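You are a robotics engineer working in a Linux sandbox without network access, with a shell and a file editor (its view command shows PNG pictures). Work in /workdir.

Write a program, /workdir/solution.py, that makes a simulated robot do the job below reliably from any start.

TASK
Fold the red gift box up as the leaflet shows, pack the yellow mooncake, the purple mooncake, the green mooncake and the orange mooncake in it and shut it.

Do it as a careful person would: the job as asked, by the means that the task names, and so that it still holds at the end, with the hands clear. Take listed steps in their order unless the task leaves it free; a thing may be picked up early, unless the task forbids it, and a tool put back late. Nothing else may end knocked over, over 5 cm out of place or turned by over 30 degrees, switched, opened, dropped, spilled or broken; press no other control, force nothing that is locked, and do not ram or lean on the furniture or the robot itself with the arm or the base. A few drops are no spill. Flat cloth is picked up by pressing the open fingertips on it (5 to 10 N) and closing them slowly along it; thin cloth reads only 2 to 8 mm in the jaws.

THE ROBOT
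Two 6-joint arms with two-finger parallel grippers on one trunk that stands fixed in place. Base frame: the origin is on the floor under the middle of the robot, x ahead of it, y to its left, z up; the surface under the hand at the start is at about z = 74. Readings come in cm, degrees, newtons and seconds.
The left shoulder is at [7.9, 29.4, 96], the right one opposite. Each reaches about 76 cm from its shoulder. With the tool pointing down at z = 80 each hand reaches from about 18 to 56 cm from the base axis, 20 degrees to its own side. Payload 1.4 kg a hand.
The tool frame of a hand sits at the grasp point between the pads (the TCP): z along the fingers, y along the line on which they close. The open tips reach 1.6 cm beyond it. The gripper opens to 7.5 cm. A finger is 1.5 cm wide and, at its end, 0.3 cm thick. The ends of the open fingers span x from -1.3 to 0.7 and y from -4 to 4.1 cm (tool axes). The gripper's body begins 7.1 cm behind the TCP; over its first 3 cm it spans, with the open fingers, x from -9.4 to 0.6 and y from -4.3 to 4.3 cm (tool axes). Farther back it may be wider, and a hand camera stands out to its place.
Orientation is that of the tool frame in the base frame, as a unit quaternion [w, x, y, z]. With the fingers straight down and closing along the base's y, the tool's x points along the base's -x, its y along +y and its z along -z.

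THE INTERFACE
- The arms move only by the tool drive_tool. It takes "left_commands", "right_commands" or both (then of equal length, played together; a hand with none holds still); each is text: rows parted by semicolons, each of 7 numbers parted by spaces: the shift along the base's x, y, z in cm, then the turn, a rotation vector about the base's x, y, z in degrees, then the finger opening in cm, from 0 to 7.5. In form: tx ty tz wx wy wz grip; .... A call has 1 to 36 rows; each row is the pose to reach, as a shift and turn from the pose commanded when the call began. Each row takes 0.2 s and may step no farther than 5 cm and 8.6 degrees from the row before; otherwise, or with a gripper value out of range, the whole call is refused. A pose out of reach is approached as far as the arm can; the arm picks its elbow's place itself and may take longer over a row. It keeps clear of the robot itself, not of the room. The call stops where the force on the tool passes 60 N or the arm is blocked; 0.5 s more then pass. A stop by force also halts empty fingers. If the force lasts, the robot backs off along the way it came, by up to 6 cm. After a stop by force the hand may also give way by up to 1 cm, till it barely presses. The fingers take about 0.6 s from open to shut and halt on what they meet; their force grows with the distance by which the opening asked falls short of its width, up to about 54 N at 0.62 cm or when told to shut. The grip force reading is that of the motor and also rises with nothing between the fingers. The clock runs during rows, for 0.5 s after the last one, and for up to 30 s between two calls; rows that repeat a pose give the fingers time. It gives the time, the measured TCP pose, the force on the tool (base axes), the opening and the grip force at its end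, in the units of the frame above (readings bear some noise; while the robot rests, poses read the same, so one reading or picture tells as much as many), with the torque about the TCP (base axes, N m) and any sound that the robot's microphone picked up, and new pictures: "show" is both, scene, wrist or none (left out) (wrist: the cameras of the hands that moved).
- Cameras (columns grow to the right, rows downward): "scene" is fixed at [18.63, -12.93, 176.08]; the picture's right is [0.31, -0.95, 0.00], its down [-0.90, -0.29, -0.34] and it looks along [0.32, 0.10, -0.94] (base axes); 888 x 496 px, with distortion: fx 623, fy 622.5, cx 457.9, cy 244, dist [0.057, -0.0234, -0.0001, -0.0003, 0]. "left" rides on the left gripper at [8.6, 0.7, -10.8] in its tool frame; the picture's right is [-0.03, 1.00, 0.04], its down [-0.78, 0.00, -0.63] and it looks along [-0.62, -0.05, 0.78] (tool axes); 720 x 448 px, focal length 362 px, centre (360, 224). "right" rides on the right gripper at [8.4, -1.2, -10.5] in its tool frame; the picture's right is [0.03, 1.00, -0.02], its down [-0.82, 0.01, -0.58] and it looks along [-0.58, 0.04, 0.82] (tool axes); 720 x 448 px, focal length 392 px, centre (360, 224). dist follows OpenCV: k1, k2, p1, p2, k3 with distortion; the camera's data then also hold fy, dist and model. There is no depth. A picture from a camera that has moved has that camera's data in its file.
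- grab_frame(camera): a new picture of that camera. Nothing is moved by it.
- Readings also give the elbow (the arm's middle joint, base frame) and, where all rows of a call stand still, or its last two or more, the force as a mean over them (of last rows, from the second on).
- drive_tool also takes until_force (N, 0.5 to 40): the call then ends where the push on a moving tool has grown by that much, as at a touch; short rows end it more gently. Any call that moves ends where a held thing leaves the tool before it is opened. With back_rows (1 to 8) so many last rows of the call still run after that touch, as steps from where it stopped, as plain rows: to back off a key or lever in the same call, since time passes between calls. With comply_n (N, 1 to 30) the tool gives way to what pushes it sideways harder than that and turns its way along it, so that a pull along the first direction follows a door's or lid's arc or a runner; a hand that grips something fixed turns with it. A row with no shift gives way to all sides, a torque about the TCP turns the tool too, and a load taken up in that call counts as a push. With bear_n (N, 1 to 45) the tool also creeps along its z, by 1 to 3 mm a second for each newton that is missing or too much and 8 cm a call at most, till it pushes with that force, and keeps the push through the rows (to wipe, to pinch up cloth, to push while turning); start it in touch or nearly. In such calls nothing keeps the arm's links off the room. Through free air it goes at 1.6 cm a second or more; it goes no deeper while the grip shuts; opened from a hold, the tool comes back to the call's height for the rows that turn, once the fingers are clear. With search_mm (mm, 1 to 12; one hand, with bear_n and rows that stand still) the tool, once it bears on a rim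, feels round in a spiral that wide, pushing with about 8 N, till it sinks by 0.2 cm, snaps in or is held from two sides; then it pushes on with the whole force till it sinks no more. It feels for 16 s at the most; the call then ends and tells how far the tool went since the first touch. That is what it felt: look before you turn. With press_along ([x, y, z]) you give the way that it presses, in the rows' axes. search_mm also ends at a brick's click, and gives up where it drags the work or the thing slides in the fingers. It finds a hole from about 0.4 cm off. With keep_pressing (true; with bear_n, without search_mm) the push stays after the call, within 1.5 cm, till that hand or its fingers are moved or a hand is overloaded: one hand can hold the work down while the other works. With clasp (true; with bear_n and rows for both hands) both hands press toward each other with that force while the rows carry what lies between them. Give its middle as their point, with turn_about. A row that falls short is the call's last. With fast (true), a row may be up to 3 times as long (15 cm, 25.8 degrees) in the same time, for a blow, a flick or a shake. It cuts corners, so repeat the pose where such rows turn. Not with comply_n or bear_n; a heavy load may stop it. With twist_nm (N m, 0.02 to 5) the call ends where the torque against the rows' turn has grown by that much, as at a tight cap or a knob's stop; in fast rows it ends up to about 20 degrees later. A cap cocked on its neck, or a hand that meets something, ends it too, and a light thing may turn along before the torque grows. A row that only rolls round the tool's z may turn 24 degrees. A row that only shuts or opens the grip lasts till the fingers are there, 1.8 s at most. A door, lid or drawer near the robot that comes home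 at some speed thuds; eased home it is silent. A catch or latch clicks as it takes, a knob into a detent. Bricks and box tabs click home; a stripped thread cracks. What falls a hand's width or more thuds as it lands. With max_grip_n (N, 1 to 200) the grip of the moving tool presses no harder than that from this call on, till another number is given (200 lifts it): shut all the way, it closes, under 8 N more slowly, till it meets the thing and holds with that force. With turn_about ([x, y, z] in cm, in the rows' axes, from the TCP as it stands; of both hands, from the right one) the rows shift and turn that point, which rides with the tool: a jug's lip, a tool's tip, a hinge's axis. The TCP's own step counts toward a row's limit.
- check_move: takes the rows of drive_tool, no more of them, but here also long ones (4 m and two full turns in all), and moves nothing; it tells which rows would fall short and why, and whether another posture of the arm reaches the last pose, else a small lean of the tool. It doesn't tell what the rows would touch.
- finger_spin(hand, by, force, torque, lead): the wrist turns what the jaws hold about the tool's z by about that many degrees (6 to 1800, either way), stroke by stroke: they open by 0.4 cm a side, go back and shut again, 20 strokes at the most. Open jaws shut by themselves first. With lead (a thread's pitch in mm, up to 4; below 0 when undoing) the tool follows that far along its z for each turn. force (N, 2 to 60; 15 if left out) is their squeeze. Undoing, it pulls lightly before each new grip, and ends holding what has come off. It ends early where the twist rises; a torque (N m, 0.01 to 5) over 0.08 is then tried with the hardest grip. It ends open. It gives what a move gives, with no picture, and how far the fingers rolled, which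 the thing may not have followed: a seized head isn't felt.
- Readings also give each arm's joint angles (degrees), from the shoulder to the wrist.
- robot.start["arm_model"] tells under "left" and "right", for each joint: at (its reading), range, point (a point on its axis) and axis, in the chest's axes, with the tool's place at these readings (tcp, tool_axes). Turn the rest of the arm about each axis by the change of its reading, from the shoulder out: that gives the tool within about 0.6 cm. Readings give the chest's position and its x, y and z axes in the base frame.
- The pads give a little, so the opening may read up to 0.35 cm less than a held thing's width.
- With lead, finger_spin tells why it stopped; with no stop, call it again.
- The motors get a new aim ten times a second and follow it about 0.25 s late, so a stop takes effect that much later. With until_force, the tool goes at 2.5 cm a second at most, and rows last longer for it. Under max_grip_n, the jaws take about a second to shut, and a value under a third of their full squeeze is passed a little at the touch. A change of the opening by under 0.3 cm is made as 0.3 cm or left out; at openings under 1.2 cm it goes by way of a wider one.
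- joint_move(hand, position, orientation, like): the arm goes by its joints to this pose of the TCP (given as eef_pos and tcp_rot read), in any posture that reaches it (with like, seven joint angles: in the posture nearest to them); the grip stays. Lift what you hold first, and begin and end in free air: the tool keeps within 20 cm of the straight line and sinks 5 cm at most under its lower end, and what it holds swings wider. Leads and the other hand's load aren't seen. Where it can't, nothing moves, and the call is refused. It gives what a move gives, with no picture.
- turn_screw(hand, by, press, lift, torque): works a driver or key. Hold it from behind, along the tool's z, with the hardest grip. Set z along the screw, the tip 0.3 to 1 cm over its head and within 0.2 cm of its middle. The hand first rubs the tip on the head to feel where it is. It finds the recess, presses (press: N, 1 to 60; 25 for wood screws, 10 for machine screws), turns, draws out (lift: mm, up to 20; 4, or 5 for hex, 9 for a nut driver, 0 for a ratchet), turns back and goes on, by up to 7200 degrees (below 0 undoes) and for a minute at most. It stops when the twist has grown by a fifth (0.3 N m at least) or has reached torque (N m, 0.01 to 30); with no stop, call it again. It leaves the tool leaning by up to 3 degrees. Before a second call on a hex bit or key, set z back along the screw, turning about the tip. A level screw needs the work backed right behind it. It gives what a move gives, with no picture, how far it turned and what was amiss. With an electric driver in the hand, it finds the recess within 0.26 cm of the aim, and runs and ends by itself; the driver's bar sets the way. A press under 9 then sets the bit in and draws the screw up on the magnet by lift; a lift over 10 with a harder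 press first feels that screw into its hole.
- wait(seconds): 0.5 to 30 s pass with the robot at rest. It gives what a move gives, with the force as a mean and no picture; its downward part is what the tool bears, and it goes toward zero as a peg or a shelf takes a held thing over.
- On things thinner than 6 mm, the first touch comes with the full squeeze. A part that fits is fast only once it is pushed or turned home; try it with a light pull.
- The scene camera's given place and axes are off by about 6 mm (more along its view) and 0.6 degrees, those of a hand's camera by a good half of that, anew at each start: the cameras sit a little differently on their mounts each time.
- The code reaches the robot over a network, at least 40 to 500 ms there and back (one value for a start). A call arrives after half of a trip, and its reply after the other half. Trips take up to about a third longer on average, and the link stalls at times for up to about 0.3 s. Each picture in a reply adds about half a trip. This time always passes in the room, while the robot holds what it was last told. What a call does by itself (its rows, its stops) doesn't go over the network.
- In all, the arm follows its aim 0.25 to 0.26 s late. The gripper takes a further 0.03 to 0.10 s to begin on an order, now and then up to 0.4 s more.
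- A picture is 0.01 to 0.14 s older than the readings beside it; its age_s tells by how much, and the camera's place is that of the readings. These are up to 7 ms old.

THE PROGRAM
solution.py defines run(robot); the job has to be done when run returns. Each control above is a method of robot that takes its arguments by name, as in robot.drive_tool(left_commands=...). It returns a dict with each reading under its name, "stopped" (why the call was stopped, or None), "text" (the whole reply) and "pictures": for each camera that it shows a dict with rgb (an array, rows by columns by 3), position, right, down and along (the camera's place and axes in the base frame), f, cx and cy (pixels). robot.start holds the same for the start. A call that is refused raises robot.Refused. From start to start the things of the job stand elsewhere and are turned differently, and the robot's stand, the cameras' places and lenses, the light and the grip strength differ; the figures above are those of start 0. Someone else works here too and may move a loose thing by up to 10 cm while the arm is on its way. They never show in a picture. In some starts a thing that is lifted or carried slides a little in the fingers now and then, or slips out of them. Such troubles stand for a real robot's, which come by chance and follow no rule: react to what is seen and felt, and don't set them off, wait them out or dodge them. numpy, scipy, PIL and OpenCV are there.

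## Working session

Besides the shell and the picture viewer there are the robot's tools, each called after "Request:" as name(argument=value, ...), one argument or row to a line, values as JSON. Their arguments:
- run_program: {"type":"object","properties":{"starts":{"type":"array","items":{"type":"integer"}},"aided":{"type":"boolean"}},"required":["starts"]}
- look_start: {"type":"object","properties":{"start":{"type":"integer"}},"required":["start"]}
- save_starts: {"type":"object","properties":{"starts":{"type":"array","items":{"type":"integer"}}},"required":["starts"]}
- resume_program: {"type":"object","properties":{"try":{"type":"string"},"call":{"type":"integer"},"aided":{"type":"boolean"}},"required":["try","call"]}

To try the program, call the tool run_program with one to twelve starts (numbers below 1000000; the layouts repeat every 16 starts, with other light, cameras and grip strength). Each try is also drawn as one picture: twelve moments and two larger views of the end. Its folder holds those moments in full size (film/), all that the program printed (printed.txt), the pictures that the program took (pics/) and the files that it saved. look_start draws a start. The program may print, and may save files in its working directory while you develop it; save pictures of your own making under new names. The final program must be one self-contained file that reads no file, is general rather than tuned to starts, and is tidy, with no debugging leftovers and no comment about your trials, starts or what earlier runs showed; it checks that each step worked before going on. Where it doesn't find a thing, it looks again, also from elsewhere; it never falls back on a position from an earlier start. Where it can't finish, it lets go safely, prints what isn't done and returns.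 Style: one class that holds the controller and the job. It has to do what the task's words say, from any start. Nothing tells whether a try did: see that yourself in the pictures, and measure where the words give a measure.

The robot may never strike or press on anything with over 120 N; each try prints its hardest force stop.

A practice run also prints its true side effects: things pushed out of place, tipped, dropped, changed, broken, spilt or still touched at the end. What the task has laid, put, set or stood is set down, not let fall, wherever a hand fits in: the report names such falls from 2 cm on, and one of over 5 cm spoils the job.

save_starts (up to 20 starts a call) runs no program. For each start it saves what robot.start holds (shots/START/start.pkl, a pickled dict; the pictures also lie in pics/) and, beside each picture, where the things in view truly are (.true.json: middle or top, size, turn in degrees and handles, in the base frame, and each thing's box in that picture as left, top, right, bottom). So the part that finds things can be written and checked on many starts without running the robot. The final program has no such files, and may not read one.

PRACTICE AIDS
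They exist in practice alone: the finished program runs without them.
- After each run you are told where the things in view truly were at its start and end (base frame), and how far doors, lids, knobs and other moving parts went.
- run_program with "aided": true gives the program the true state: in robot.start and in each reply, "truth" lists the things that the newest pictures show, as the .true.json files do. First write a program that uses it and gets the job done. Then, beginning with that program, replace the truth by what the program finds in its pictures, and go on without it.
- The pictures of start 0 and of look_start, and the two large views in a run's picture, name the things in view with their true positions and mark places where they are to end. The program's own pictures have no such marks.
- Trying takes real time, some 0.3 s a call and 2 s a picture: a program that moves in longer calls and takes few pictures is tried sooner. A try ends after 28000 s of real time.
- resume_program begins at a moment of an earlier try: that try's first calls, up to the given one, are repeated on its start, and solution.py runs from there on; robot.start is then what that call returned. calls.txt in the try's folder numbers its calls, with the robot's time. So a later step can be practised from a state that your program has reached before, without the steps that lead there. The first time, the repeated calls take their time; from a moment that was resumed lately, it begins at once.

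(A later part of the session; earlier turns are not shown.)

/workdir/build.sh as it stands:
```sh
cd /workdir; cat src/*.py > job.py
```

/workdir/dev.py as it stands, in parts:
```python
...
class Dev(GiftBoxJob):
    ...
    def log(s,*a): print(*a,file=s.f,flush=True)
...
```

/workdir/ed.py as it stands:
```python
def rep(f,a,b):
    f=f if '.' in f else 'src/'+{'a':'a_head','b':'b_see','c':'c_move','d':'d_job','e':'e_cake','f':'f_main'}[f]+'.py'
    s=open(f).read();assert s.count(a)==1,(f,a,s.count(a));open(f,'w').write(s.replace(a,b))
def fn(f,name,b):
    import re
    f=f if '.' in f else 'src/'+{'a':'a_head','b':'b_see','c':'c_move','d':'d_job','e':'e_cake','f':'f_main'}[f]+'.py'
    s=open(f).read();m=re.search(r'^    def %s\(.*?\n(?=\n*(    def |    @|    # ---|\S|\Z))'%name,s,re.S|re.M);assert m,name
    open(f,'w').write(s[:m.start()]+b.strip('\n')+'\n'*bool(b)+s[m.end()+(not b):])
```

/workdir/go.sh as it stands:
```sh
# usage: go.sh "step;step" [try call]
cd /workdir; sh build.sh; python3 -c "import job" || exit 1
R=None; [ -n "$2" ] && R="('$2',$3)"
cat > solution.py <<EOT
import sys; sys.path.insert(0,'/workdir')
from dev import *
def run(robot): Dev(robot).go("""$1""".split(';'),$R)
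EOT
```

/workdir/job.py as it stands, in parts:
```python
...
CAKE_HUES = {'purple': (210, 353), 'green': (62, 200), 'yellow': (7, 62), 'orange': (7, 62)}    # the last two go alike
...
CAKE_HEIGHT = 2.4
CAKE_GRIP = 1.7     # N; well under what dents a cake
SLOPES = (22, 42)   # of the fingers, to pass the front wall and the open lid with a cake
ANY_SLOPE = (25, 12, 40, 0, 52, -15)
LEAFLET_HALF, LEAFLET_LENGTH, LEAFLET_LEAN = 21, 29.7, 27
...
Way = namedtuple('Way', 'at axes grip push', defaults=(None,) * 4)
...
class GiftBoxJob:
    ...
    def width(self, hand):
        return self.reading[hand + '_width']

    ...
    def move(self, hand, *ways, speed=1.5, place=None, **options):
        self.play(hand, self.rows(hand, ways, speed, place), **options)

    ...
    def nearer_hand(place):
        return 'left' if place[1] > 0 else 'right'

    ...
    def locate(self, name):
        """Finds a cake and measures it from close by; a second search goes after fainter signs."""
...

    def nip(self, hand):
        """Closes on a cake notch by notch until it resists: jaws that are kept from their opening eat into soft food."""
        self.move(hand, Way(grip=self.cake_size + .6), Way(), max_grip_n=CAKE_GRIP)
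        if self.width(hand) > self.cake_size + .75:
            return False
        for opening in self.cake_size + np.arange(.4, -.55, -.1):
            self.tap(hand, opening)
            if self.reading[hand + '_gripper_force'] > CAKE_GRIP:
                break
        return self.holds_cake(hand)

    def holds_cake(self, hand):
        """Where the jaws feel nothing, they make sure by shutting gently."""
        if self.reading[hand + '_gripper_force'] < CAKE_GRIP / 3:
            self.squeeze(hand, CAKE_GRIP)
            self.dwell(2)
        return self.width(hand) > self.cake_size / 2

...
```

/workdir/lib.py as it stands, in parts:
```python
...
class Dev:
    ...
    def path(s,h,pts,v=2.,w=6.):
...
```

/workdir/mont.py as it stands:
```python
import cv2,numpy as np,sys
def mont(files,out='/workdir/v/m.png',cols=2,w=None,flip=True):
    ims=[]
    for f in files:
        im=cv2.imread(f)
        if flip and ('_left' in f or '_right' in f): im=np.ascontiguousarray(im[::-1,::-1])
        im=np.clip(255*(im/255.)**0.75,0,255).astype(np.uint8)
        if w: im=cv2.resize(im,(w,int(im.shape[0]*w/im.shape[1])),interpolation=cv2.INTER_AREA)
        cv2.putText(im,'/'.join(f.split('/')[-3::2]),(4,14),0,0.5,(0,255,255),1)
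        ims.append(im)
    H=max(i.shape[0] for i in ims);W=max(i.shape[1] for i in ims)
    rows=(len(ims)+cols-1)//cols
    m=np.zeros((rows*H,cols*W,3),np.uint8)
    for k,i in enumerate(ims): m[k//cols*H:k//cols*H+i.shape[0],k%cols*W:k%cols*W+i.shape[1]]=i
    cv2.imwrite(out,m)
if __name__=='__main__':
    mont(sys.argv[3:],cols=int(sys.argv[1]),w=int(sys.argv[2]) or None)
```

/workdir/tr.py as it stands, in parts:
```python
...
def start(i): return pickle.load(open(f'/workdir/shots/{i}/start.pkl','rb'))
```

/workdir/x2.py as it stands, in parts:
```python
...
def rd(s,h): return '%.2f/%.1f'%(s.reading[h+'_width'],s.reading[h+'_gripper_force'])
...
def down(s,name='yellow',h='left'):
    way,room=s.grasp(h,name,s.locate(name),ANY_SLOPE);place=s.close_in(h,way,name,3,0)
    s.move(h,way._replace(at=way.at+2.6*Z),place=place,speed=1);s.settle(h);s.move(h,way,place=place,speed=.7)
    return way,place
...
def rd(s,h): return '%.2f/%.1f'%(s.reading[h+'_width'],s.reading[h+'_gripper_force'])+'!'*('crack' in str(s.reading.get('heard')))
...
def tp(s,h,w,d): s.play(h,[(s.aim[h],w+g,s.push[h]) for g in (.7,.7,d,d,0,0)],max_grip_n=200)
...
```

Request:
resume_program(
  try="154_start214",
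  call=624,
)

```text
start 214: the program ran to its end; ended at 1324 s after 0 calls; force stops 0; side effects: moon red bean broken; picture: runs/155_start214/film.png
truly, at the start (base frame, cm): red gift box middle [45.2, 13.5, 73.2], turned -53.0 degrees; yellow mooncake middle [69.6, -20.7, 74.2], turned 40.0 degrees; red gift box inside top [45.5, 13.8, 73.4], turned -53.0 degrees; purple mooncake middle [53.0, 46.9, 74.2], turned -135.0 degrees; green mooncake middle [58.6, -10.8, 74.2], turned 88.0 degrees; orange mooncake middle [39.5, 40.7, 74.2], turned -163.0 degrees; red gift box left inner wall middle [33.1, 29.3, 73.2], turned to 0.0 degrees (shut 90.0, open 0.0); red gift box left wall top middle [35.2, 26.6, 73.2], turned to 0.0 degrees (shut 90.0, open 0.0); red gift box left back ear middle [45.2, 29.1, 73.2], turned to 0.0 degrees (shut 90.0, open 0.0); red gift box left outer wall middle [37.3, 23.8, 73.2], turned to 0.0 degrees (shut 90.0, open 0.0); red gift box left lid wing middle [53.6, 33.9, 73.2], turned to 0.0 degrees (shut 90.0, open 0.0); red gift box left front ear middle [30.2, 17.6, 73.2], turned to -0.0 degrees (shut 90.0, open 0.0); red gift box back wall middle [52.8, 19.4, 73.2], turned to -0.0 degrees (shut 90.0, open 0.0); red gift box lid middle [60.2, 25.1, 73.2], turned to -0.0 degrees (shut 90.0, open 0.0); red gift box front wall middle [37.6, 7.7, 73.2], turned to 0.0 degrees (shut 90.0, open 0.0); red gift box tuck flap middle [67.4, 30.6, 73.2], turned to -0.0 degrees (shut 90.0, open 0.0)
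truly, at the end (base frame, cm): red gift box middle [44.3, 0.7, 73.2], turned -89.0 degrees; yellow mooncake middle [52.6, -33.4, 74.2], turned -5.0 degrees; red gift box inside top [44.7, 0.7, 73.4], turned -89.0 degrees; purple mooncake middle [41.8, 52.7, 74.2], turned -148.0 degrees; green mooncake middle [66.9, -28.7, 74.2], turned 89.0 degrees; orange mooncake middle [33.2, 62.9, 74.2], turned 141.0 degrees; red gift box right wall top middle [44.5, -8.8, 79.5], turned to 90.3 degrees (shut 90.0, open 0.0); red gift box right outer wall middle [44.5, -9.1, 76.4], turned to 89.6 degrees (shut 90.0, open 0.0); red gift box right inner wall middle [44.5, -8.4, 76.4], turned to 89.0 degrees (shut 90.0, open 0.0); red gift box right front ear middle [41.0, -8.9, 76.3], turned to 89.6 degrees (shut 90.0, open 0.0); red gift box right lid wing middle [51.2, -10.2, 85.9], turned to 0.0 degrees (shut 90.0, open 0.0); red gift box right back ear middle [48.1, -8.7, 76.3], turned to 89.6 degrees (shut 90.0, open 0.0); red gift box front wall middle [37.9, 0.6, 76.4], turned to 89.2 degrees (shut 90.0, open 0.0); red gift box lid middle [51.0, 0.9, 85.8], turned to -0.7 degrees (shut 90.0, open 0.0); red gift box back wall middle [50.8, 0.9, 76.4], turned to 89.2 degrees (shut 90.0, open 0.0); red gift box tuck flap middle [51.2, 0.9, 94.8], turned to 0.1 degrees (shut 90.0, open 0.0)
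truly, parts that move: red gift box left inner wall turns from 90 (shut) to 0 (open) degrees: 0 at the start, 0 to 131.3 on the way, 91.3 at the end; red gift box left wall top turns from 90 (shut) to 0 (open) degrees: 0 at the start, -0.2 to 90.3 on the way, 88 at the end; red gift box left back ear turns from 90 (shut) to 0 (open) degrees: 0 at the start, 0 to 146.5 on the way, 89.6 at the end; red gift box left outer wall turns from 90 (shut) to 0 (open) degrees: 0 at the start, -0.1 to 91.3 on the way, 89.6 at the end; red gift box left lid wing turns from 90 (shut) to 0 (open) degrees: 0 at the start, -2.5 to 55.4 on the way, 7 at the end; red gift box left front ear turns from 90 (shut) to 0 (open) degrees: -0 at the start, -2.9 to 152.8 on the way, 89.6 at the end; red gift box back wall turns from 90 (shut) to 0 (open) degrees: -0 at the start, -0 to 114.5 on the way, 89.2 at the end; red gift box lid turns from 90 (shut) to 0 (open) degrees: -0 at the start, -3.6 to 1.1 on the way, -0.7 at the end
t: 1324.0
left_eef_pos: [40.42, 51.77, 74.71]
left_tcp_rot: [0.328, -0.252, 0.903, 0.115]
left_wrist_force: [-0.2, 0.8, 0.0]
left_torque: [0.01, 0.01, 0.02]
left_width: 5.26
left_gripper_force: 0.1
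left_joint angles: [-31.2, 33.4, 0.0, 132.3, -26.3, 92.4, -0.9]
left_elbow: [20.12, 38.58, 118.01]
right_eef_pos: [42.7, -8.49, 83.88]
right_tcp_rot: [0.395, -0.014, 0.919, 0.011]
right_wrist_force: [0.3, -0.6, -1.6]
right_torque: [0.04, -0.01, 0.05]
right_width: 2.58
right_gripper_force: 0.1
right_joint angles: [37.3, 20.0, 0.0, 125.1, -6.0, 114.4, 26.3]
right_elbow: [14.8, -23.31, 120.81]
right jo
```

```bash
cd /workdir; cat > solution.py <<'EOT'
def run(robot): print({k:v for k,v in robot.start.items() if k.startswith('left_') and ('width' in k or 'force' in k) or not k.startswith(('left_','right_','chest')) and k not in('text','pictures','arm_model','truth')})
EOT
```

```text
(no output)
```

Request:
resume_program(
  try="154_start214",
  call=108,
)

```text
start 214: the program ran to its end; ended at 199 s after 0 calls; force stops 0; side effects: none; picture: runs/156_start214/film.png
truly, at the start (base frame, cm): red gift box middle [45.2, 13.5, 73.2], turned -53.0 degrees; yellow mooncake middle [69.6, -20.7, 74.2], turned 40.0 degrees; red gift box inside top [45.5, 13.8, 73.4], turned -53.0 degrees; purple mooncake middle [53.0, 46.9, 74.2], turned -135.0 degrees; green mooncake middle [58.6, -10.8, 74.2], turned 88.0 degrees; orange mooncake middle [39.5, 40.7, 74.2], turned -163.0 degrees; red gift box left inner wall middle [33.1, 29.3, 73.2], turned to 0.0 degrees (shut 90.0, open 0.0); red gift box left wall top middle [35.2, 26.6, 73.2], turned to 0.0 degrees (shut 90.0, open 0.0); red gift box left back ear middle [45.2, 29.1, 73.2], turned to 0.0 degrees (shut 90.0, open 0.0); red gift box left outer wall middle [37.3, 23.8, 73.2], turned to 0.0 degrees (shut 90.0, open 0.0); red gift box left lid wing middle [53.6, 33.9, 73.2], turned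 to 0.0 degrees (shut 90.0, open 0.0); red gift box left front ear middle [30.2, 17.6, 73.2], turned to -0.0 degrees (shut 90.0, open 0.0); red gift box back wall middle [52.8, 19.4, 73.2], turned to -0.0 degrees (shut 90.0, open 0.0); red gift box lid middle [60.2, 25.1, 73.2], turned to -0.0 degrees (shut 90.0, open 0.0); red gift box front wall middle [37.6, 7.7, 73.2], turned to 0.0 degrees (shut 90.0, open 0.0); red gift box tuck flap middle [67.4, 30.6, 73.2], turned to -0.0 degrees (shut 90.0, open 0.0)
truly, at the end (base frame, cm): red gift box middle [45.2, 13.5, 73.2], turned -53.0 degrees; yellow mooncake middle [52.6, -33.4, 74.2], turned -5.0 degrees; red gift box inside top [45.5, 13.8, 73.4], turned -53.0 degrees; purple mooncake middle [41.8, 52.5, 74.2], turned -148.0 degrees; green mooncake middle [58.6, -10.8, 74.2], turned 88.0 degrees; orange mooncake middle [39.5, 40.7, 74.2], turned -163.0 degrees; red gift box left inner wall middle [33.1, 29.3, 73.2], turned to 0.0 degrees (shut 90.0, open 0.0); red gift box left wall top middle [35.2, 26.6, 73.2], turned to 0.0 degrees (shut 90.0, open 0.0); red gift box left back ear middle [45.2, 29.1, 73.2], turned to 0.0 degrees (shut 90.0, open 0.0); red gift box left lid wing middle [53.6, 33.9, 73.2], turned to 0.0 degrees (shut 90.0, open 0.0); red gift box left outer wall middle [37.3, 23.8, 73.2], turned to 0.0 degrees (shut 90.0, open 0.0); red gift box left front ear middle [30.2, 17.6, 73.2], turned to -0.0 degrees (shut 90.0, open 0.0); red gift box right front ear middle [45.2, -2.0, 73.2], turned to -0.0 degrees (shut 90.0, open 0.0); red gift box right inner wall middle [57.3, -2.3, 73.2], turned to 0.0 degrees (shut 90.0, open 0.0); red gift box back wall middle [52.8, 19.4, 73.2], turned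 to -0.0 degrees (shut 90.0, open 0.0); red gift box lid middle [60.2, 25.1, 73.2], turned to -0.0 degrees (shut 90.0, open 0.0)
truly, parts that move: red gift box left inner wall turns from 90 (shut) to 0 (open) degrees: 0 at the start, 0 to 0 on the way, 0 at the end; red gift box left wall top turns from 90 (shut) to 0 (open) degrees: 0 at the start, 0 to 0 on the way, 0 at the end; red gift box left back ear turns from 90 (shut) to 0 (open) degrees: 0 at the start, 0 to 0 on the way, 0 at the end; red gift box left outer wall turns from 90 (shut) to 0 (open) degrees: 0 at the start, 0 to 0 on the way, 0 at the end; red gift box left lid wing turns from 90 (shut) to 0 (open) degrees: 0 at the start, 0 to 0 on the way, 0 at the end; red gift box left front ear turns from 90 (shut) to 0 (open) degrees: -0 at the start, -0 to -0 on the way, -0 at the end; red gift box back wall turns from 90 (shut) to 0 (open) degrees: -0 at the start, -0 to -0 on the way, -0 at the end; red gift box lid turns from 90 (shut) to 0 (open) degrees: -0 at the start, -0 to -0 on the way, -0 at the end
{'stopped': None, 't': 198.6, 'left_wrist_force': [2.9, 2.6, -1.6], 'left_width': 7.5, 'left_gripper_force': 0.2, 'taken': ''}
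```

```bash
cd /workdir; head -22 x2.py | cut -c1-220; cat >> x2.py <<'EOT'
def ten(s,n=9):
    rng=np.random.default_rng(int(s.reading['t']*10))
    for name in CAKE_HUES: s.locate(name)
    for name,off in (('purple',None),('green',.065),('orange',None),('yellow',.065)):
        h=s.nearer_hand(s.cakes[name])
        try: way,place=down(s,name,h)
        except Exception as e: s.log('GRIP',name,repr(e));continue
        for i in range(n):
            o=[];w=s.cake_size+.35+rng.uniform(0,.1)
            s.move(h,Way(grip=w+.2),Way(),max_grip_n=1.7)
            for k in range(10):
                n0=s.n;tp(s,h,w,.25);o.append('%.3f:%s'%(w,rd(s,h))+'S'*(s.n>n0+1))
                if s.reading[h+'_gripper_force']>1.7: break
                if k==0 and off: w=s.width(h)+off
                w-=.1
            s.move(h,Way(way.at+1.5*Z),place=place,speed=.7);o.append(rd(s,h))
            s.move(h,Way(way.at-.25*Z),Way(),place=place,speed=.3);o.append(rd(s,h))
            s.move(h,Way(grip=7.5),Way(way.at+np.r_[rng.uniform(-.3,.3,2),0]),place=place)
            s.log('GRIP',name,off,*o)
        s.move(h,Way(way.at+5*Z),place=place)
EOT
sh go.sh "s.survey();__import__('x2').ten(s)"
```

```text
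from job import *
def rd(s,h): return '%.2f/%.1f'%(s.reading[h+'_width'],s.reading[h+'_gripper_force'])
def seq(s,h,tag,grip,force,n=6,rows=1,wait=False):
    o=[];t=s.reading['t']
    for i in range(n):
        if wait and i: s.dwell(.5)
        else: s.play(h,[(s.aim[h],grip,s.push[h])]*rows,**({'max_grip_n':force} if force and not i else {}))
        o.append('%.1fs:%s'%(s.reading['t']-t,rd(s,h)))
    s.log('GRIP',tag,grip,force,*o)
def air(s,h='left'):
    for force,grip,wait in ((1,0,0),(2,0,0),(2,0,1),(4,0,1),(1,4,1),(2,4,1),(1,7.1,1)):
        seq(s,h,'air'+'w'*wait,grip,force,5,wait=wait)
        seq(s,h,'open',7.5,None,3,wait=True)
def down(s,name='yellow',h='left'):
    way,room=s.grasp(h,name,s.locate(name),ANY_SLOPE);place=s.close_in(h,way,name,3,0)
    s.move(h,way._replace(at=way.at+2.6*Z),place=place,speed=1);s.settle(h);s.move(h,way,place=place,speed=.7)
    return way,place
def one(s,h='left'):
    air(s);way,place=down(s)
    for g in (6,5.6,5.25,4.9): seq(s,h,'cake',g,1,4,wait=True)
    s.move(h,Way(way.at+1*Z),place=place,speed=.7);s.log('GRIP up',rd(s,h))
    seq(s,h,'hold',4.9,None,4)
```

Request:
run_program(
  starts=[214,93,80,205,207],
  aided=true,
)

```text
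start 214: the program ran to its end; ended at 1009 s after 454 calls; force stops 0; side effects: none; picture: runs/157_start214/film.png
truly, at the start (base frame, cm): red gift box middle [45.2, 13.5, 73.2], turned -53.0 degrees; yellow mooncake middle [69.6, -20.7, 74.2], turned 40.0 degrees; red gift box inside top [45.5, 13.8, 73.4], turned -53.0 degrees; purple mooncake middle [53.0, 46.9, 74.2], turned -135.0 degrees; green mooncake middle [58.6, -10.8, 74.2], turned 88.0 degrees; orange mooncake middle [39.5, 40.7, 74.2], turned -163.0 degrees; red gift box left inner wall middle [33.1, 29.3, 73.2], turned to 0.0 degrees (shut 90.0, open 0.0); red gift box left wall top middle [35.2, 26.6, 73.2], turned to 0.0 degrees (shut 90.0, open 0.0); red gift box left back ear middle [45.2, 29.1, 73.2], turned to 0.0 degrees (shut 90.0, open 0.0); red gift box left outer wall middle [37.3, 23.8, 73.2], turned to 0.0 degrees (shut 90.0, open 0.0); red gift box left lid wing middle [53.6, 33.9, 73.2], turned to 0.0 degrees (shut 90.0, open 0.0); red gift box left front ear middle [30.2, 17.6, 73.2], turned to -0.0 degrees (shut 90.0, open 0.0); red gift box back wall middle [52.8, 19.4, 73.2], turned to -0.0 degrees (shut 90.0, open 0.0); red gift box lid middle [60.2, 25.1, 73.2], turned to -0.0 degrees (shut 90.0, open 0.0); red gift box front wall middle [37.6, 7.7, 73.2], turned to 0.0 degrees (shut 90.0, open 0.0); red gift box tuck flap middle [67.4, 30.6, 73.2], turned to -0.0 degrees (shut 90.0, open 0.0)
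truly, at the end (base frame, cm): red gift box middle [45.2, 13.5, 73.2], turned -53.0 degrees; yellow mooncake middle [69.4, -20.0, 74.2], turned 40.0 degrees; red gift box inside top [45.5, 13.8, 73.4], turned -53.0 degrees; purple mooncake middle [52.5, 47.0, 74.2], turned -134.0 degrees; green mooncake middle [58.0, -11.0, 74.2], turned 87.0 degrees; orange mooncake middle [40.9, 41.3, 74.2], turned -163.0 degrees; red gift box left back ear middle [45.2, 29.1, 73.2], turned to 0.0 degrees (shut 90.0, open 0.0); red gift box left inner wall middle [33.1, 29.3, 73.2], turned to 0.0 degrees (shut 90.0, open 0.0); red gift box left wall top middle [35.2, 26.6, 73.2], turned to 0.0 degrees (shut 90.0, open 0.0); red gift box left lid wing middle [53.6, 33.9, 73.2], turned to 0.0 degrees (shut 90.0, open 0.0); red gift box left outer wall middle [37.3, 23.8, 73.2], turned to 0.0 degrees (shut 90.0, open 0.0); red gift box right inner wall middle [57.3, -2.3, 73.2], turned to 0.0 degrees (shut 90.0, open 0.0); red gift box left front ear middle [30.2, 17.6, 73.2], turned to -0.0 degrees (shut 90.0, open 0.0); red gift box back wall middle [52.8, 19.4, 73.2], turned to -0.0 degrees (shut 90.0, open 0.0); red gift box right wall top middle [55.2, 0.4, 73.2], turned to 0.0 degrees (shut 90.0, open 0.0); red gift box lid middle [60.2, 25.1, 73.2], turned to -0.0 degrees (shut 90.0, open 0.0)
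truly, parts that move: red gift box left inner wall turns from 90 (shut) to 0 (open) degrees: 0 at the start, 0 to 0 on the way, 0 at the end; red gift box left wall top turns from 90 (shut) to 0 (open) degrees: 0 at the start, 0 to 0 on the way, 0 at the end; red gift box left back ear turns from 90 (shut) to 0 (open) degrees: 0 at the start, 0 to 0 on the way, 0 at the end; red gift box left outer wall turns from 90 (shut) to 0 (open) degrees: 0 at the start, 0 to 0 on the way, 0 at the end; red gift box left lid wing turns from 90 (shut) to 0 (open) degrees: 0 at the start, 0 to 0 on the way, 0 at the end; red gift box left front ear turns from 90 (shut) to 0 (open) degrees: -0 at the start, -0 to -0 on the way, -0 at the end; red gift box back wall turns from 90 (shut) to 0 (open) degrees: -0 at the start, -0 to -0 on the way, -0 at the end; red gift box lid turns from 90 (shut) to 0 (open) degrees: -0 at the start, -0 to -0 on the way, -0 at the end

start 93: the program ran to its end; ended at 800 s after 441 calls; force stops 0; side effects: moon box is still touched; picture: runs/157_start93/film.png
truly, at the start (base frame, cm): red gift box middle [31.5, 10.6, 75.1], turned -76.0 degrees; yellow mooncake middle [36.3, -15.9, 76.2], turned 18.0 degrees; red gift box inside top [31.9, 10.7, 75.2], turned -76.0 degrees; purple mooncake middle [47.4, 48.1, 76.2], turned 107.0 degrees; green mooncake middle [48.5, -11.9, 76.2], turned 15.0 degrees; orange mooncake middle [40.7, 34.5, 76.2], turned 62.0 degrees; red gift box right front ear middle [25.3, -3.6, 75.1], turned to -0.0 degrees (shut 90.0, open 0.0); red gift box left wall top middle [27.6, 26.6, 75.1], turned to 0.0 degrees (shut 90.0, open 0.0); red gift box left inner wall middle [26.8, 30.0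, 75.1], turned to 0.0 degrees (shut 90.0, open 0.0); red gift box left outer wall middle [28.4, 23.3, 75.1], turned to 0.0 degrees (shut 90.0, open 0.0); red gift box right outer wall middle [34.6, -2.0, 75.1], turned to 0.0 degrees (shut 90.0, open 0.0); red gift box right wall top middle [35.5, -5.4, 75.1], turned to 0.0 degrees (shut 90.0, open 0.0); red gift box left back ear middle [37.7, 24.9, 75.1], turned to 0.0 degrees (shut 90.0, open 0.0); red gift box left front ear middle [19.4, 20.4, 75.1], turned to -0.0 degrees (shut 90.0, open 0.0); red gift box front wall middle [22.3, 8.4, 75.1], turned to 0.0 degrees (shut 90.0, open 0.0); red gift box right inner wall middle [36.3, -8.7, 75.1], turned to 0.0 degrees (shut 90.0, open 0.0)
truly, at the end (base frame, cm): red gift box middle [32.2, 9.1, 75.1], turned -75.0 degrees; yellow mooncake middle [38.2, -16.1, 76.2], turned 19.0 degrees; purple mooncake middle [47.6, 48.3, 76.2], turned 105.0 degrees; green mooncake middle [49.0, -12.0, 76.2], turned 15.0 degrees; orange mooncake middle [46.1, 37.2, 76.2], turned 64.0 degrees; red gift box front wall middle [23.0, 6.6, 75.1], turned to 0.0 degrees (shut 90.0, open 0.0); red gift box right inner wall middle [37.4, -10.1, 75.1], turned to 0.0 degrees (shut 90.0, open 0.0); red gift box back wall middle [41.5, 11.6, 75.1], turned to -0.0 degrees (shut 90.0, open 0.0); red gift box left outer wall middle [28.8, 21.6, 75.1], turned to 0.0 degrees (shut 90.0, open 0.0); red gift box right wall top middle [36.5, -6.8, 75.1], turned to 0.0 degrees (shut 90.0, open 0.0); red gift box left front ear middle [19.9, 18.6, 75.1], turned to 0.0 degrees (shut 90.0, open 0.0); red gift box left back ear middle [38.1, 23.5, 75.1], turned to 0.0 degrees (shut 90.0, open 0.0);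 red gift box left wall top middle [27.9, 25.0, 75.1], turned to 0.0 degrees (shut 90.0, open 0.0); red gift box right outer wall middle [35.6, -3.5, 75.1], turned to 0.0 degrees (shut 90.0, open 0.0); red gift box right front ear middle [26.4, -5.3, 75.1], turned to 0.0 degrees (shut 90.0, open 0.0); red gift box right back ear middle [44.6, -0.4, 75.1], turned to 0.0 degrees (shut 90.0, open 0.0)
truly, parts that move: red gift box right front ear turns from 90 (shut) to 0 (open) degrees: -0 at the start, -0 to -0 on the way, 0 at the end; red gift box left wall top turns from 90 (shut) to 0 (open) degrees: 0 at the start, 0 to 0 on the way, 0 at the end; red gift box left inner wall turns from 90 (shut) to 0 (open) degrees: 0 at the start, 0 to 0 on the way, -0 at the end; red gift box left outer wall turns from 90 (shut) to 0 (open) degrees: 0 at the start, 0 to 0 on the way, 0 at the end; red gift box right outer wall turns from 90 (shut) to 0 (open) degrees: 0 at the start, 0 to 0 on the way, 0 at the end; red gift box right wall top turns from 90 (shut) to 0 (open) degrees: 0 at the start, 0 to 0 on the way, 0 at the end; red gift box left back ear turns from 90 (shut) to 0 (open) degrees: 0 at the start, 0 to 0 on the way, 0 at the end; red gift box left front ear turns from 90 (shut) to 0 (open) degrees: -0 at the start, -0 to -0 on the way, 0 at the end

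start 80: the program ran to its end; ended at 1079 s after 495 calls; force stops 0; side effects: moon red bean broken; picture: runs/157_start80/film.png
truly, at the start (base frame, cm): red gift box middle [41.1, 4.8, 74.2], turned -88.0 degrees; yellow mooncake middle [48.2, 31.4, 75.2], turned -49.0 degrees; red gift box inside top [41.5, 4.8, 74.3], turned -88.0 degrees; purple mooncake middle [59.1, -26.0, 75.2], turned -62.0 degrees; green mooncake middle [50.7, 41.9, 75.2], turned 158.0 degrees; orange mooncake middle [30.7, -20.9, 75.2], turned 83.0 degrees; red gift box right front ear middle [32.0, -7.8, 74.2], turned to -0.0 degrees (shut 90.0, open 0.0); red gift box right outer wall middle [41.5, -8.2, 74.2], turned to 0.0 degrees (shut 90.0, open 0.0); red gift box right wall top middle [41.6, -11.7, 74.2], turned to 0.0 degrees (shut 90.0, open 0.0); red gift box right inner wall middle [41.7, -15.1, 74.2], turned to 0.0 degrees (shut 90.0, open 0.0); red gift box front wall middle [31.6, 4.5, 74.2], turned to 0.0 degrees (shut 90.0, open 0.0); red gift box left front ear middle [31.3, 16.9, 74.2], turned to -0.0 degrees (shut 90.0, open 0.0); red gift box left wall top middle [40.6, 21.3, 74.2], turned to 0.0 degrees (shut 90.0, open 0.0); red gift box left inner wall middle [40.5, 24.7, 74.2], turned to 0.0 degrees (shut 90.0, open 0.0); red gift box left outer wall middle [40.7, 17.8, 74.2], turned to 0.0 degrees (shut 90.0, open 0.0); red gift box right back ear middle [50.9, -7.3, 74.2], turned to 0.0 degrees (shut 90.0, open 0.0)
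truly, at the end (base frame, cm): red gift box middle [41.1, 4.6, 74.2], turned -88.0 degrees; yellow mooncake middle [50.3, 32.9, 75.2], turned -49.0 degrees; red gift box inside top [41.5, 4.6, 74.3], turned -88.0 degrees; purple mooncake middle [59.8, -25.7, 75.2], turned -63.0 degrees; green mooncake middle [55.9, 42.5, 75.2], turned 156.0 degrees; orange mooncake middle [30.4, -20.2, 75.2], turned 83.0 degrees; red gift box left inner wall middle [40.5, 24.5, 74.2], turned to 0.0 degrees (shut 90.0, open 0.0); red gift box right inner wall middle [41.8, -15.3, 74.2], turned to -0.0 degrees (shut 90.0, open 0.0); red gift box left wall top middle [40.6, 21.1, 74.2], turned to 0.0 degrees (shut 90.0, open 0.0); red gift box right front ear middle [32.1, -8.0, 74.2], turned to 0.0 degrees (shut 90.0, open 0.0); red gift box left back ear middle [50.2, 17.3, 74.2], turned to 0.0 degrees (shut 90.0, open 0.0); red gift box right wall top middle [41.7, -11.9, 74.2], turned to -0.0 degrees (shut 90.0, open 0.0); red gift box left outer wall middle [40.7, 17.6, 74.2], turned to 0.0 degrees (shut 90.0, open 0.0); red gift box right outer wall middle [41.5, -8.4, 74.2], turned to 0.0 degrees (shut 90.0, open 0.0); red gift box left lid wing middle [59.9, 16.3, 74.2], turned to 0.0 degrees (shut 90.0, open 0.0); red gift box left front ear middle [31.3, 16.7, 74.2], turned to 0.0 degrees (shut 90.0, open 0.0)
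truly, parts that move: red gift box right front ear turns from 90 (shut) to 0 (open) degrees: -0 at the start, -0 to -0 on the way, 0 at the end; red gift box right outer wall turns from 90 (shut) to 0 (open) degrees: 0 at the start, 0 to 0 on the way, 0 at the end; red gift box right wall top turns from 90 (shut) to 0 (open) degrees: 0 at the start, 0 to 0 on the way, -0 at the end; red gift box right inner wall turns from 90 (shut) to 0 (open) degrees: 0 at the start, 0 to 0 on the way, -0 at the end; red gift box front wall turns from 90 (shut) to 0 (open) degrees: 0 at the start, 0 to 0 on the way, 0 at the end; red gift box left front ear turns from 90 (shut) to 0 (open) degrees: -0 at the start, -0 to -0 on the way, 0 at the end; red gift box left wall top turns from 90 (shut) to 0 (open) degrees: 0 at the start, 0 to 0 on the way, 0 at the end; red gift box left inner wall turns from 90 (shut) to 0 (open) degrees: 0 at the start, 0 to 0 on the way, 0 at the end

start 205: the program ran to its end; ended at 771 s after 446 calls; force stops 0; side effects: none; picture: runs/157_start205/film.png
truly, at the start (base frame, cm): red gift box middle [31.5, 10.6, 75.1], turned -76.0 degrees; yellow mooncake middle [36.3, -15.9, 76.2], turned 18.0 degrees; red gift box inside top [31.9, 10.7, 75.2], turned -76.0 degrees; purple mooncake middle [47.4, 48.1, 76.2], turned 107.0 degrees; green mooncake middle [48.5, -11.9, 76.2], turned 15.0 degrees; orange mooncake middle [40.7, 34.5, 76.2], turned 62.0 degrees; red gift box right front ear middle [25.3, -3.6, 75.1], turned to -0.0 degrees (shut 90.0, open 0.0); red gift box right outer wall middle [34.6, -2.0, 75.1], turned to 0.0 degrees (shut 90.0, open 0.0); red gift box right wall top middle [35.5, -5.4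, 75.1], turned to 0.0 degrees (shut 90.0, open 0.0); red gift box left inner wall middle [26.8, 30.0, 75.1], turned to 0.0 degrees (shut 90.0, open 0.0); red gift box front wall middle [22.3, 8.4, 75.1], turned to 0.0 degrees (shut 90.0, open 0.0); red gift box left back ear middle [37.7, 24.9, 75.1], turned to 0.0 degrees (shut 90.0, open 0.0); red gift box left wall top middle [27.6, 26.6, 75.1], turned to 0.0 degrees (shut 90.0, open 0.0); red gift box right inner wall middle [36.3, -8.7, 75.1], turned to 0.0 degrees (shut 90.0, open 0.0); red gift box left outer wall middle [28.4, 23.3, 75.1], turned to 0.0 degrees (shut 90.0, open 0.0); red gift box left lid wing middle [47.4, 25.9, 75.1], turned to 0.0 degrees (shut 90.0, open 0.0)
truly, at the end (base frame, cm): red gift box middle [31.5, 10.9, 75.1], turned -77.0 degrees; yellow mooncake middle [35.7, -16.2, 76.2], turned 19.0 degrees; red gift box inside top [31.9, 11.0, 75.2], turned -77.0 degrees; purple mooncake middle [46.3, 48.0, 76.2], turned 106.0 degrees; green mooncake middle [47.9, -12.3, 76.2], turned 14.0 degrees; orange mooncake middle [40.5, 34.4, 76.2], turned 62.0 degrees; red gift box right inner wall middle [36.1, -8.5, 75.1], turned to -0.0 degrees (shut 90.0, open 0.0); red gift box left back ear middle [37.8, 25.1, 75.1], turned to 0.0 degrees (shut 90.0, open 0.0); red gift box left lid wing middle [47.5, 26.0, 75.1], turned to 0.0 degrees (shut 90.0, open 0.0); red gift box right wall top middle [35.3, -5.2, 75.1], turned to -0.0 degrees (shut 90.0, open 0.0); red gift box left inner wall middle [26.9, 30.2, 75.1], turned to 0.0 degrees (shut 90.0, open 0.0); red gift box right outer wall middle [34.5, -1.8, 75.1], turned to 0.0 degrees (shut 90.0, open 0.0); red gift box left wall top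 middle [27.7, 26.9, 75.1], turned to 0.0 degrees (shut 90.0, open 0.0); red gift box left outer wall middle [28.5, 23.5, 75.1], turned to -0.0 degrees (shut 90.0, open 0.0); red gift box right front ear middle [25.2, -3.3, 75.1], turned to 0.0 degrees (shut 90.0, open 0.0); red gift box right back ear middle [43.5, 1.0, 75.1], turned to 0.0 degrees (shut 90.0, open 0.0)
truly, parts that move: red gift box right front ear turns from 90 (shut) to 0 (open) degrees: -0 at the start, -0 to -0 on the way, 0 at the end; red gift box right outer wall turns from 90 (shut) to 0 (open) degrees: 0 at the start, 0 to 0 on the way, 0 at the end; red gift box right wall top turns from 90 (shut) to 0 (open) degrees: 0 at the start, 0 to 0 on the way, -0 at the end; red gift box left inner wall turns from 90 (shut) to 0 (open) degrees: 0 at the start, 0 to 0 on the way, 0 at the end; red gift box front wall turns from 90 (shut) to 0 (open) degrees: 0 at the start, 0 to 0 on the way, 0 at the end; red gift box left back ear turns from 90 (shut) to 0 (open) degrees: 0 at the start, 0 to 0 on the way, 0 at the end; red gift box left wall top turns from 90 (shut) to 0 (open) degrees: 0 at the start, 0 to 0 on the way, 0 at the end; red gift box right inner wall turns from 90 (shut) to 0 (open) degrees: 0 at the start, 0 to 0 on the way, -0 at the end

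start 207: the program ran to its end; ended at 798 s after 432 calls; force stops 0; side effects: none; picture: runs/157_start207/film.png
truly, at the start (base frame, cm): red gift box middle [32.3, -4.9, 74.7], turned -95.0 degrees; yellow mooncake middle [27.4, 21.7, 75.8], turned -36.0 degrees; red gift box inside top [32.7, -4.9, 74.9], turned -95.0 degrees; purple mooncake middle [33.2, -45.2, 75.8], turned 109.0 degrees; green mooncake middle [44.3, -34.9, 75.8], turned -54.0 degrees; orange mooncake middle [39.5, 28.2, 75.8], turned 42.0 degrees; red gift box left wall top middle [33.8, 11.6, 74.7], turned to 0.0 degrees (shut 90.0, open 0.0); red gift box left outer wall middle [33.5, 8.1, 74.7], turned to 0.0 degrees (shut 90.0, open 0.0); red gift box left inner wall middle [34.1, 15.0, 74.7], turned to 0.0 degrees (shut 90.0, open 0.0); red gift box right back ear middle [40.6, -18.0, 74.7], turned to 0.0 degrees (shut 90.0, open 0.0); red gift box right wall top middle [30.9, -21.3, 74.7], turned to 0.0 degrees (shut 90.0, open 0.0); red gift box right outer wall middle [31.2, -17.8, 74.7], turned to 0.0 degrees (shut 90.0, open 0.0); red gift box right inner wall middle [30.6, -24.7, 74.7], turned to 0.0 degrees (shut 90.0, open 0.0); red gift box left front ear middle [24.1, 8.3, 74.7], turned to -0.0 degrees (shut 90.0, open 0.0); red gift box left back ear middle [42.8, 6.6, 74.7], turned to 0.0 degrees (shut 90.0, open 0.0); red gift box right lid wing middle [50.4, -17.6, 74.7], turned to 0.0 degrees (shut 90.0, open 0.0)
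truly, at the end (base frame, cm): red gift box middle [32.4, -4.9, 74.7], turned -95.0 degrees; yellow mooncake middle [31.3, 19.2, 76.1], turned -38.0 degrees; red gift box inside top [32.7, -4.9, 74.9], turned -95.0 degrees; purple mooncake middle [34.5, -44.7, 75.8], turned 108.0 degrees; green mooncake middle [44.2, -35.3, 75.8], turned -54.0 degrees; orange mooncake middle [39.2, 28.3, 75.8], turned 41.0 degrees; red gift box left inner wall middle [34.1, 15.0, 74.7], turned to -0.0 degrees (shut 90.0, open 0.0); red gift box left wall top middle [33.8, 11.6, 74.7], turned to -0.0 degrees (shut 90.0, open 0.0); red gift box left front ear middle [24.1, 8.3, 74.7], turned to 0.0 degrees (shut 90.0, open 0.0); red gift box left outer wall middle [33.5, 8.1, 74.7], turned to 0.0 degrees (shut 90.0, open 0.0); red gift box right inner wall middle [30.6, -24.7, 74.7], turned to -0.0 degrees (shut 90.0, open 0.0); red gift box right back ear middle [40.6, -18.0, 74.7], turned to 0.0 degrees (shut 90.0, open 0.0); red gift box right lid wing middle [50.4, -17.6, 74.7], turned to 0.0 degrees (shut 90.0, open 0.0); red gift box right wall top middle [30.9, -21.3, 74.7], turned to -0.0 degrees (shut 90.0, open 0.0); red gift box left back ear middle [42.8, 6.6, 74.7], turned to 0.0 degrees (shut 90.0, open 0.0); red gift box right outer wall middle [31.2, -17.8, 74.7], turned to 0.0 degrees (shut 90.0, open 0.0)
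truly, parts that move: red gift box left wall top turns from 90 (shut) to 0 (open) degrees: 0 at the start, 0 to 0 on the way, -0 at the end; red gift box left outer wall turns from 90 (shut) to 0 (open) degrees: 0 at the start, 0 to 0 on the way, 0 at the end; red gift box left inner wall turns from 90 (shut) to 0 (open) degrees: 0 at the start, 0 to 0 on the way, -0 at the end; red gift box right back ear turns from 90 (shut) to 0 (open) degrees: 0 at the start, 0 to 0 on the way, 0 at the end; red gift box right wall top turns from 90 (shut) to 0 (open) degrees: 0 at the start, 0 to 0 on the way, -0 at the end; red gift box right outer wall turns from 90 (shut) to 0 (open) degrees: 0 at the start, 0 to 0 on the way, 0 at the end; red gift box right inner wall turns from 90 (shut) to 0 (open) degrees: 0 at the start, 0 to 0 on the way, -0 at the end; red gift box left front ear turns from 90 (shut) to 0 (open) degrees: -0 at the start, -0 to -0 on the way, 0 at the end
```

```bash
cd /workdir; cat > gs.py <<'EOT'
import sys,glob,re,collections
for f in sorted(glob.glob('runs/%s_*/log.txt'%sys.argv[1])):
    R=collections.defaultdict(list)
    for l in open(f):
        if not l.startswith('GRIP'): continue
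        p=l.split();T=re.findall(r'(\d\.\d+):(\d\.\d+)/([\d.]+)',l)
        if not T: print(l[:200]);continue
        a,w,F=map(float,T[-1]);R[p[1],p[2]].append('%+d/%.1f'%(round(100*(w-a)),F))
        if F>4.5 or '!' in l or 'S' in l[4:] or any(float(w)>float(a)+.045 for a,w,_ in T): print('   ',' '.join(p[1:3]+p[-7:]))
    print(f.split('/')[1]);[print(' ',*k,*v) for k,v in R.items()]
EOT
python3 gs.py 157 | cut -c1-200 | head -70
```

```text
    purple None 5.694:5.67/0.1 5.594:5.56/0.1 5.494:5.45/0.8 5.394:5.37/1.1 5.294:5.37/4.1 5.37/4.8 5.37/4.4
    purple None 5.723:5.70/0.5 5.623:5.62/0.2 5.523:5.51/0.3 5.423:5.40/0.1 5.323:5.37/3.4 5.37/3.5 5.37/3.5
    purple None 5.681:5.67/0.2 5.581:5.59/0.4 5.481:5.48/0.0 5.381:5.40/0.6 5.281:5.32/8.8 5.32/8.6 5.32/8.2
    purple None 5.704:5.70/0.1 5.604:5.59/0.1 5.504:5.51/0.1 5.404:5.40/0.4 5.304:5.37/3.8 5.37/3.2 5.37/3.7
    purple None 5.678:5.67/0.0 5.578:5.56/0.1 5.478:5.45/0.2 5.378:5.37/1.2 5.278:5.32/9.0 5.32/8.4 5.32/8.7
    green 0.065 5.745:5.67/0.1 5.645:5.56/0.0 5.545:5.48/0.0 5.445:5.40/1.6 5.345:5.37/4.6 5.37/4.3 5.37/4.4
    green 0.065 5.745:5.67/0.0 5.645:5.56/0.0 5.545:5.48/0.0 5.445:5.40/1.3 5.345:5.37/4.6 5.37/4.2 5.37/4.4
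    green 0.065 5.715:5.67/0.0 5.615:5.56/0.1 5.515:5.48/0.0 5.415:5.40/1.7 5.315:5.37/4.0 5.37/4.4 5.37/3.7
    green 0.065 5.715:5.67/0.0 5.615:5.56/0.2 5.515:5.45/0.0 5.415:5.40/1.3 5.315:5.37/4.4 5.37/5.0 5.37/4.9
    green 0.065 5.715:5.67/0.0 5.615:5.56/0.1 5.515:5.45/0.1 5.415:5.40/1.4 5.315:5.37/4.5 5.37/4.4 5.37/4.4
    orange None 5.756:5.67/0.0 5.656:5.56/0.0 5.556:5.48/0.2 5.456:5.40/1.5 5.356:5.37/4.8 5.37/4.3 5.37/4.4
    orange None 5.718:5.67/0.1 5.618:5.56/0.1 5.518:5.48/0.1 5.418:5.40/1.1 5.318:5.37/4.1 5.37/3.2 5.37/3.5
    orange None 5.713:5.67/0.2 5.613:5.59/0.0 5.513:5.48/0.6 5.413:5.40/0.8 5.313:5.37/4.2 5.37/5.0 5.37/3.9
    orange None 5.699:5.67/0.3 5.599:5.59/0.1 5.499:5.48/0.7 5.399:5.40/1.6 5.299:5.37/4.7 5.37/4.5 5.37/4.0
    yellow 0.065 5.715:5.67/0.2 5.615:5.56/0.4 5.515:5.48/0.0 5.415:5.40/1.3 5.315:5.37/4.3 5.37/4.6 5.37/4.2
    yellow 0.065 5.715:5.64/0.0 5.615:5.56/0.3 5.515:5.48/0.4 5.415:5.40/1.1 5.315:5.37/4.1 5.37/3.9 5.37/3.7
157_start205
  purple None +2/3.7 +8/4.1 +0/4.2 +5/3.4 +4/8.8 +7/3.8 +3/4.4 +4/9.0 -2/4.0
  green 0.065 +0/4.2 +3/4.6 -1/1.9 +0/4.2 +3/4.6 +5/4.0 +5/4.4 +5/4.5 +3/4.4
  orange None +1/4.8 -7/2.0 -3/2.3 +5/4.1 +2/1.8 +6/4.2 +4/4.2 +7/4.7 +0/4.3
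  yellow 0.065 +3/3.8 +5/4.3 +0/3.3 +3/3.9 +0/3.1 +0/4.1 -1/2.7 +3/4.2 +5/4.1
    purple None 6.066:6.05/0.0 5.966:5.95/0.6 5.866:5.86/0.0 5.766:5.76/0.8 5.666:5.60/53.4S 5.60/53.4 5.60/53.1
    purple None 6.055:6.05/0.1 5.955:5.86/0.0 5.855:5.86/0.7 5.755:5.76/0.9 5.655:5.73/9.3 5.73/9.4 5.73/9.2
    green 0.065 6.105:6.05/0.2 6.005:5.95/0.1 5.905:5.86/0.0 5.805:5.76/0.7 5.705:5.73/4.8 5.73/4.7 5.73/4.4
    orange None 6.069:6.05/0.2 5.969:5.95/0.1 5.869:5.86/0.2 5.769:5.76/0.8 5.669:5.60/53.2S 5.60/53.3 5.60/53.8
    orange None 6.099:6.05/0.0 5.999:5.95/0.2 5.899:5.86/0.0 5.799:5.76/0.6 5.699:5.76/4.1 5.76/4.5 5.76/4.3
    orange None 6.123:6.05/0.1 6.023:5.95/0.2 5.923:5.86/0.2 5.823:5.79/1.3 5.723:5.76/5.1 5.76/5.1 5.76/4.4
    yellow 0.065 6.197:6.11/0.1 6.075:6.02/0.5 5.975:5.89/0.5 5.875:5.82/1.1 5.775:5.79/4.8 5.79/4.6 5.79/4.5
157_start207
  purple None +4/2.3 -7/53.4 -2/4.0 +8/9.3 +0/2.9 +0/2.4 -2/2.0 +2/2.5 +0/3.2
  green 0.065 -2/2.5 -2/2.4 -2/2.3 -2/2.4 -2/2.6 +3/4.8 -2/2.9 -2/2.7 -2/1.8
  orange None -3/3.5 -7/53.2 +2/4.2 +6/4.1 +1/2.8 +2/4.4 +2/2.9 +0/2.0 +4/5.1
  yellow 0.065 +2/4.3 -2/2.8 +1/4.8 +1/4.5 -2/2.4 -1/1.9 -1/1.9 -1/3.5 +4/4.0
    purple None 5.638:5.60/0.1 5.538:5.49/0.1 5.438:5.40/0.1 5.338:5.32/0.4 5.238:5.29/3.8 5.29/3.7 5.29/3.9
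    purple None 5.639:5.57/0.0 5.539:5.49/0.0 5.439:5.38/0.0 5.339:5.32/1.5 5.239:5.29/3.5 5.29/3.1 5.29/3.6
    purple None 5.598:5.60/0.0 5.498:5.49/0.0 5.398:5.38/0.0 5.298:5.32/1.6 5.198:5.24/6.4 5.24/6.5 5.24/6.7
    purple None 5.590:5.57/0.1 5.490:5.49/0.0 5.390:5.38/0.1 5.290:5.32/1.6 5.190:5.26/7.0 5.26/7.1 5.26/6.9
    purple None 5.624:5.60/0.1 5.524:5.49/0.0 5.424:5.40/0.0 5.324:5.32/1.3 5.224:5.29/3.2 5.29/3.4 5.29/3.9
    orange None 5.612:5.60/0.1 5.512:5.49/0.0 5.412:5.40/0.0 5.312:5.32/1.4 5.212:5.26/6.7 5.26/6.9 5.26/6.4
    orange None 5.615:5.60/0.1 5.515:5.49/0.0 5.415:5.40/0.0 5.315:5.32/1.6 5.215:5.26/6.0 5.26/7.0 5.26/6.3
    yellow 0.065 5.675:5.60/0.0 5.575:5.49/0.0 5.475:5.40/0.0 5.375:5.32/0.5 5.275:5.29/3.1S 5.29/2.8 5.29/3.8
157_start214
  purple None +4/3.2 +5/3.8 +5/3.5 +4/6.4 -5/1.8 +1/3.3 +7/7.0 +4/2.3 +7/3.2
  green 0.065 +1/4.1 +1/2.8 +4/3.4 +3/3.5 +1/3.2 +3/3.6 +1/3.5 +1/3.3 -2/1.9
  orange None +1/3.6 +5/6.7 -4/1.8 +4/6.0 +3/1.9 +3/3.8 -3/2.4 +4/2.7 +0/2.6
  yellow 0.065 +4/3.8 +4/3.3 +4/3.7 -2/1.9 +1/3.7 -2/1.8 +1/3.1 -4/2.1 +1/3.5
    purple None 5.548:5.49/0.1 5.448:5.39/0.0 5.348:5.30/0.9 5.248:5.24/1.5 5.148:5.08/6.3S 5.08/6.4 5.08/5.8
    purple None 5.210:5.21/0.7 5.110:5.12/0.1! 5.010:4.99/0.1 4.910:4.90/0.1 4.810:4.80/0.1 4.80/0.1 4.80/0.1
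    orange None 5.531:5.49/0.1 5.431:5.39/0.1 5.331:5.30/0.1 5.231:5.24/1.6 5.131:5.15/6.3 5.27/0.6 5.18/6.8
    yellow 0.065 5.635:5.58/0.0 5.535:5.46/0.0 5.435:5.36/0.0 5.335:5.30/1.4 5.235:5.24/3.1S 5.24/2.6 5.24/2.7
157_start80
  purple None -5/2.4 -2/2.0 +0/2.4 +0/2.1 -7/6.3 +4/2.7 +3/3.4 -1/0.1 -2/0.5
  green 0.065 -7/0.0 -7/0.0 -7/0.0 -7/0.1 -7/0.0 -7/0.0 -7/0.1 -7/0.0 -7/0.1
  orange None +4/3.8 +4/3.3 +2/6.3 -1/2.2 -2/2.6 +3/2.8 -4/1.9 -5/2.4 -3/2.3
  yellow 0.065 +0/3.1 +4/3.0 +0/2.3 -3/2.1 -4/2.0 -4/1.9 +0/3.1 +0/2.6 +0/2.0
    green 0.065 5.675:5.60/0.0 5.575:5.49/0.0 5.475:5.39/0.4 5.375:5.32/1.3 5.275:5.28/3.4S 5.28/3.6 5.28/3.4
    green 0.065 5.675:5.60/0.1 5.575:5.49/0.1 5.475:5.39/0.3 5.375:5.32/1.5 5.275:5.28/3.7S 5.28/3.8 5.28/2.9
    orange None 5.631:5.60/0.1 5.531:5.49/0.0 5.431:5.39/0.1 5.331:5.32/1.2 5.231:5.28/3.5 5.28/3.3 5.28/3.6
157_start93
  purple None +1/2.0 +0/2.0 -5/1.9 -2/4.0 +0/2.1 -1/2.4 -5/2.3 +0/1.9 -1/2.2
  green 0.065 +0/3.7 -5/2.0 -5/1.9 -5/2.1 +0/3.4 -1/2.3 +0/3.7 -1/1.9 +0/3.3
  orange None +5/3.5 -3/2.3 +1/1.9 +1/3.6 +0/1.8 +2/3.4 +1/1.8 +2/3.5 +0/1.8
  yellow 0.065 -8/0.0 -6/0.0 -6/0.0 -8/0.0
```

```bash
cd /workdir; cat > /tmp/e.py <<'EOT'
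from ed import *
fn('e','nip','''    def nip(self, hand):
        """Closes on a cake notch by notch until it resists.

        Jaws that are kept from their opening eat into soft food, so each notch is asked for by an opening above it."""
        self.move(hand, Way(grip=self.cake_size + .6), Way(), max_grip_n=CAKE_GRIP)
        if self.width(hand) > self.cake_size + .75:
            return False
        self.tap(hand, self.cake_size + .45)
        for opening in self.width(hand) - NOTCH * np.arange(.3, 9):
            self.tap(hand, opening)
            if self.reading[hand + '_gripper_force'] > CAKE_GRIP:
                break
        return self.holds_cake(hand)
''')
rep('a',"CAKE_GRIP = 1.7     # N; well under what dents a cake\n","CAKE_GRIP = 1.7     # N; well under what dents a cake\nNOTCH = .1          # the steps in which the jaws come to rest\n")
EOT
PYTHONPATH=. python3 /tmp/e.py
cat > pk.py <<'EOT'
# last wrist picture before the lid is lowered: the one with most purple+green pixels among the late ones
import sys,glob,cv2,numpy as np,os
out=[]
for d in sorted(glob.glob('runs/%s_*'%sys.argv[1])):
    fs=sorted([f for f in glob.glob(d+'/pics/*.png') if 'scene' not in f],key=lambda f:int(os.path.basename(f).split('_')[0]))[-7:]
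    def sc(f):
        h=cv2.cvtColor(cv2.imread(f),cv2.COLOR_BGR2HSV).astype(int);ok=(h[...,1]>70)&(h[...,2]>40)
        return min((ok&(h[...,0]>45)&(h[...,0]<85)).sum(),(ok&(h[...,0]>120)&(h[...,0]<160)).sum())
    out.append(max(fs,key=sc))
os.system('python3 mont.py 4 450 '+' '.join(out))
EOT
python3 pk.py 154
```

```text
(no output)
```

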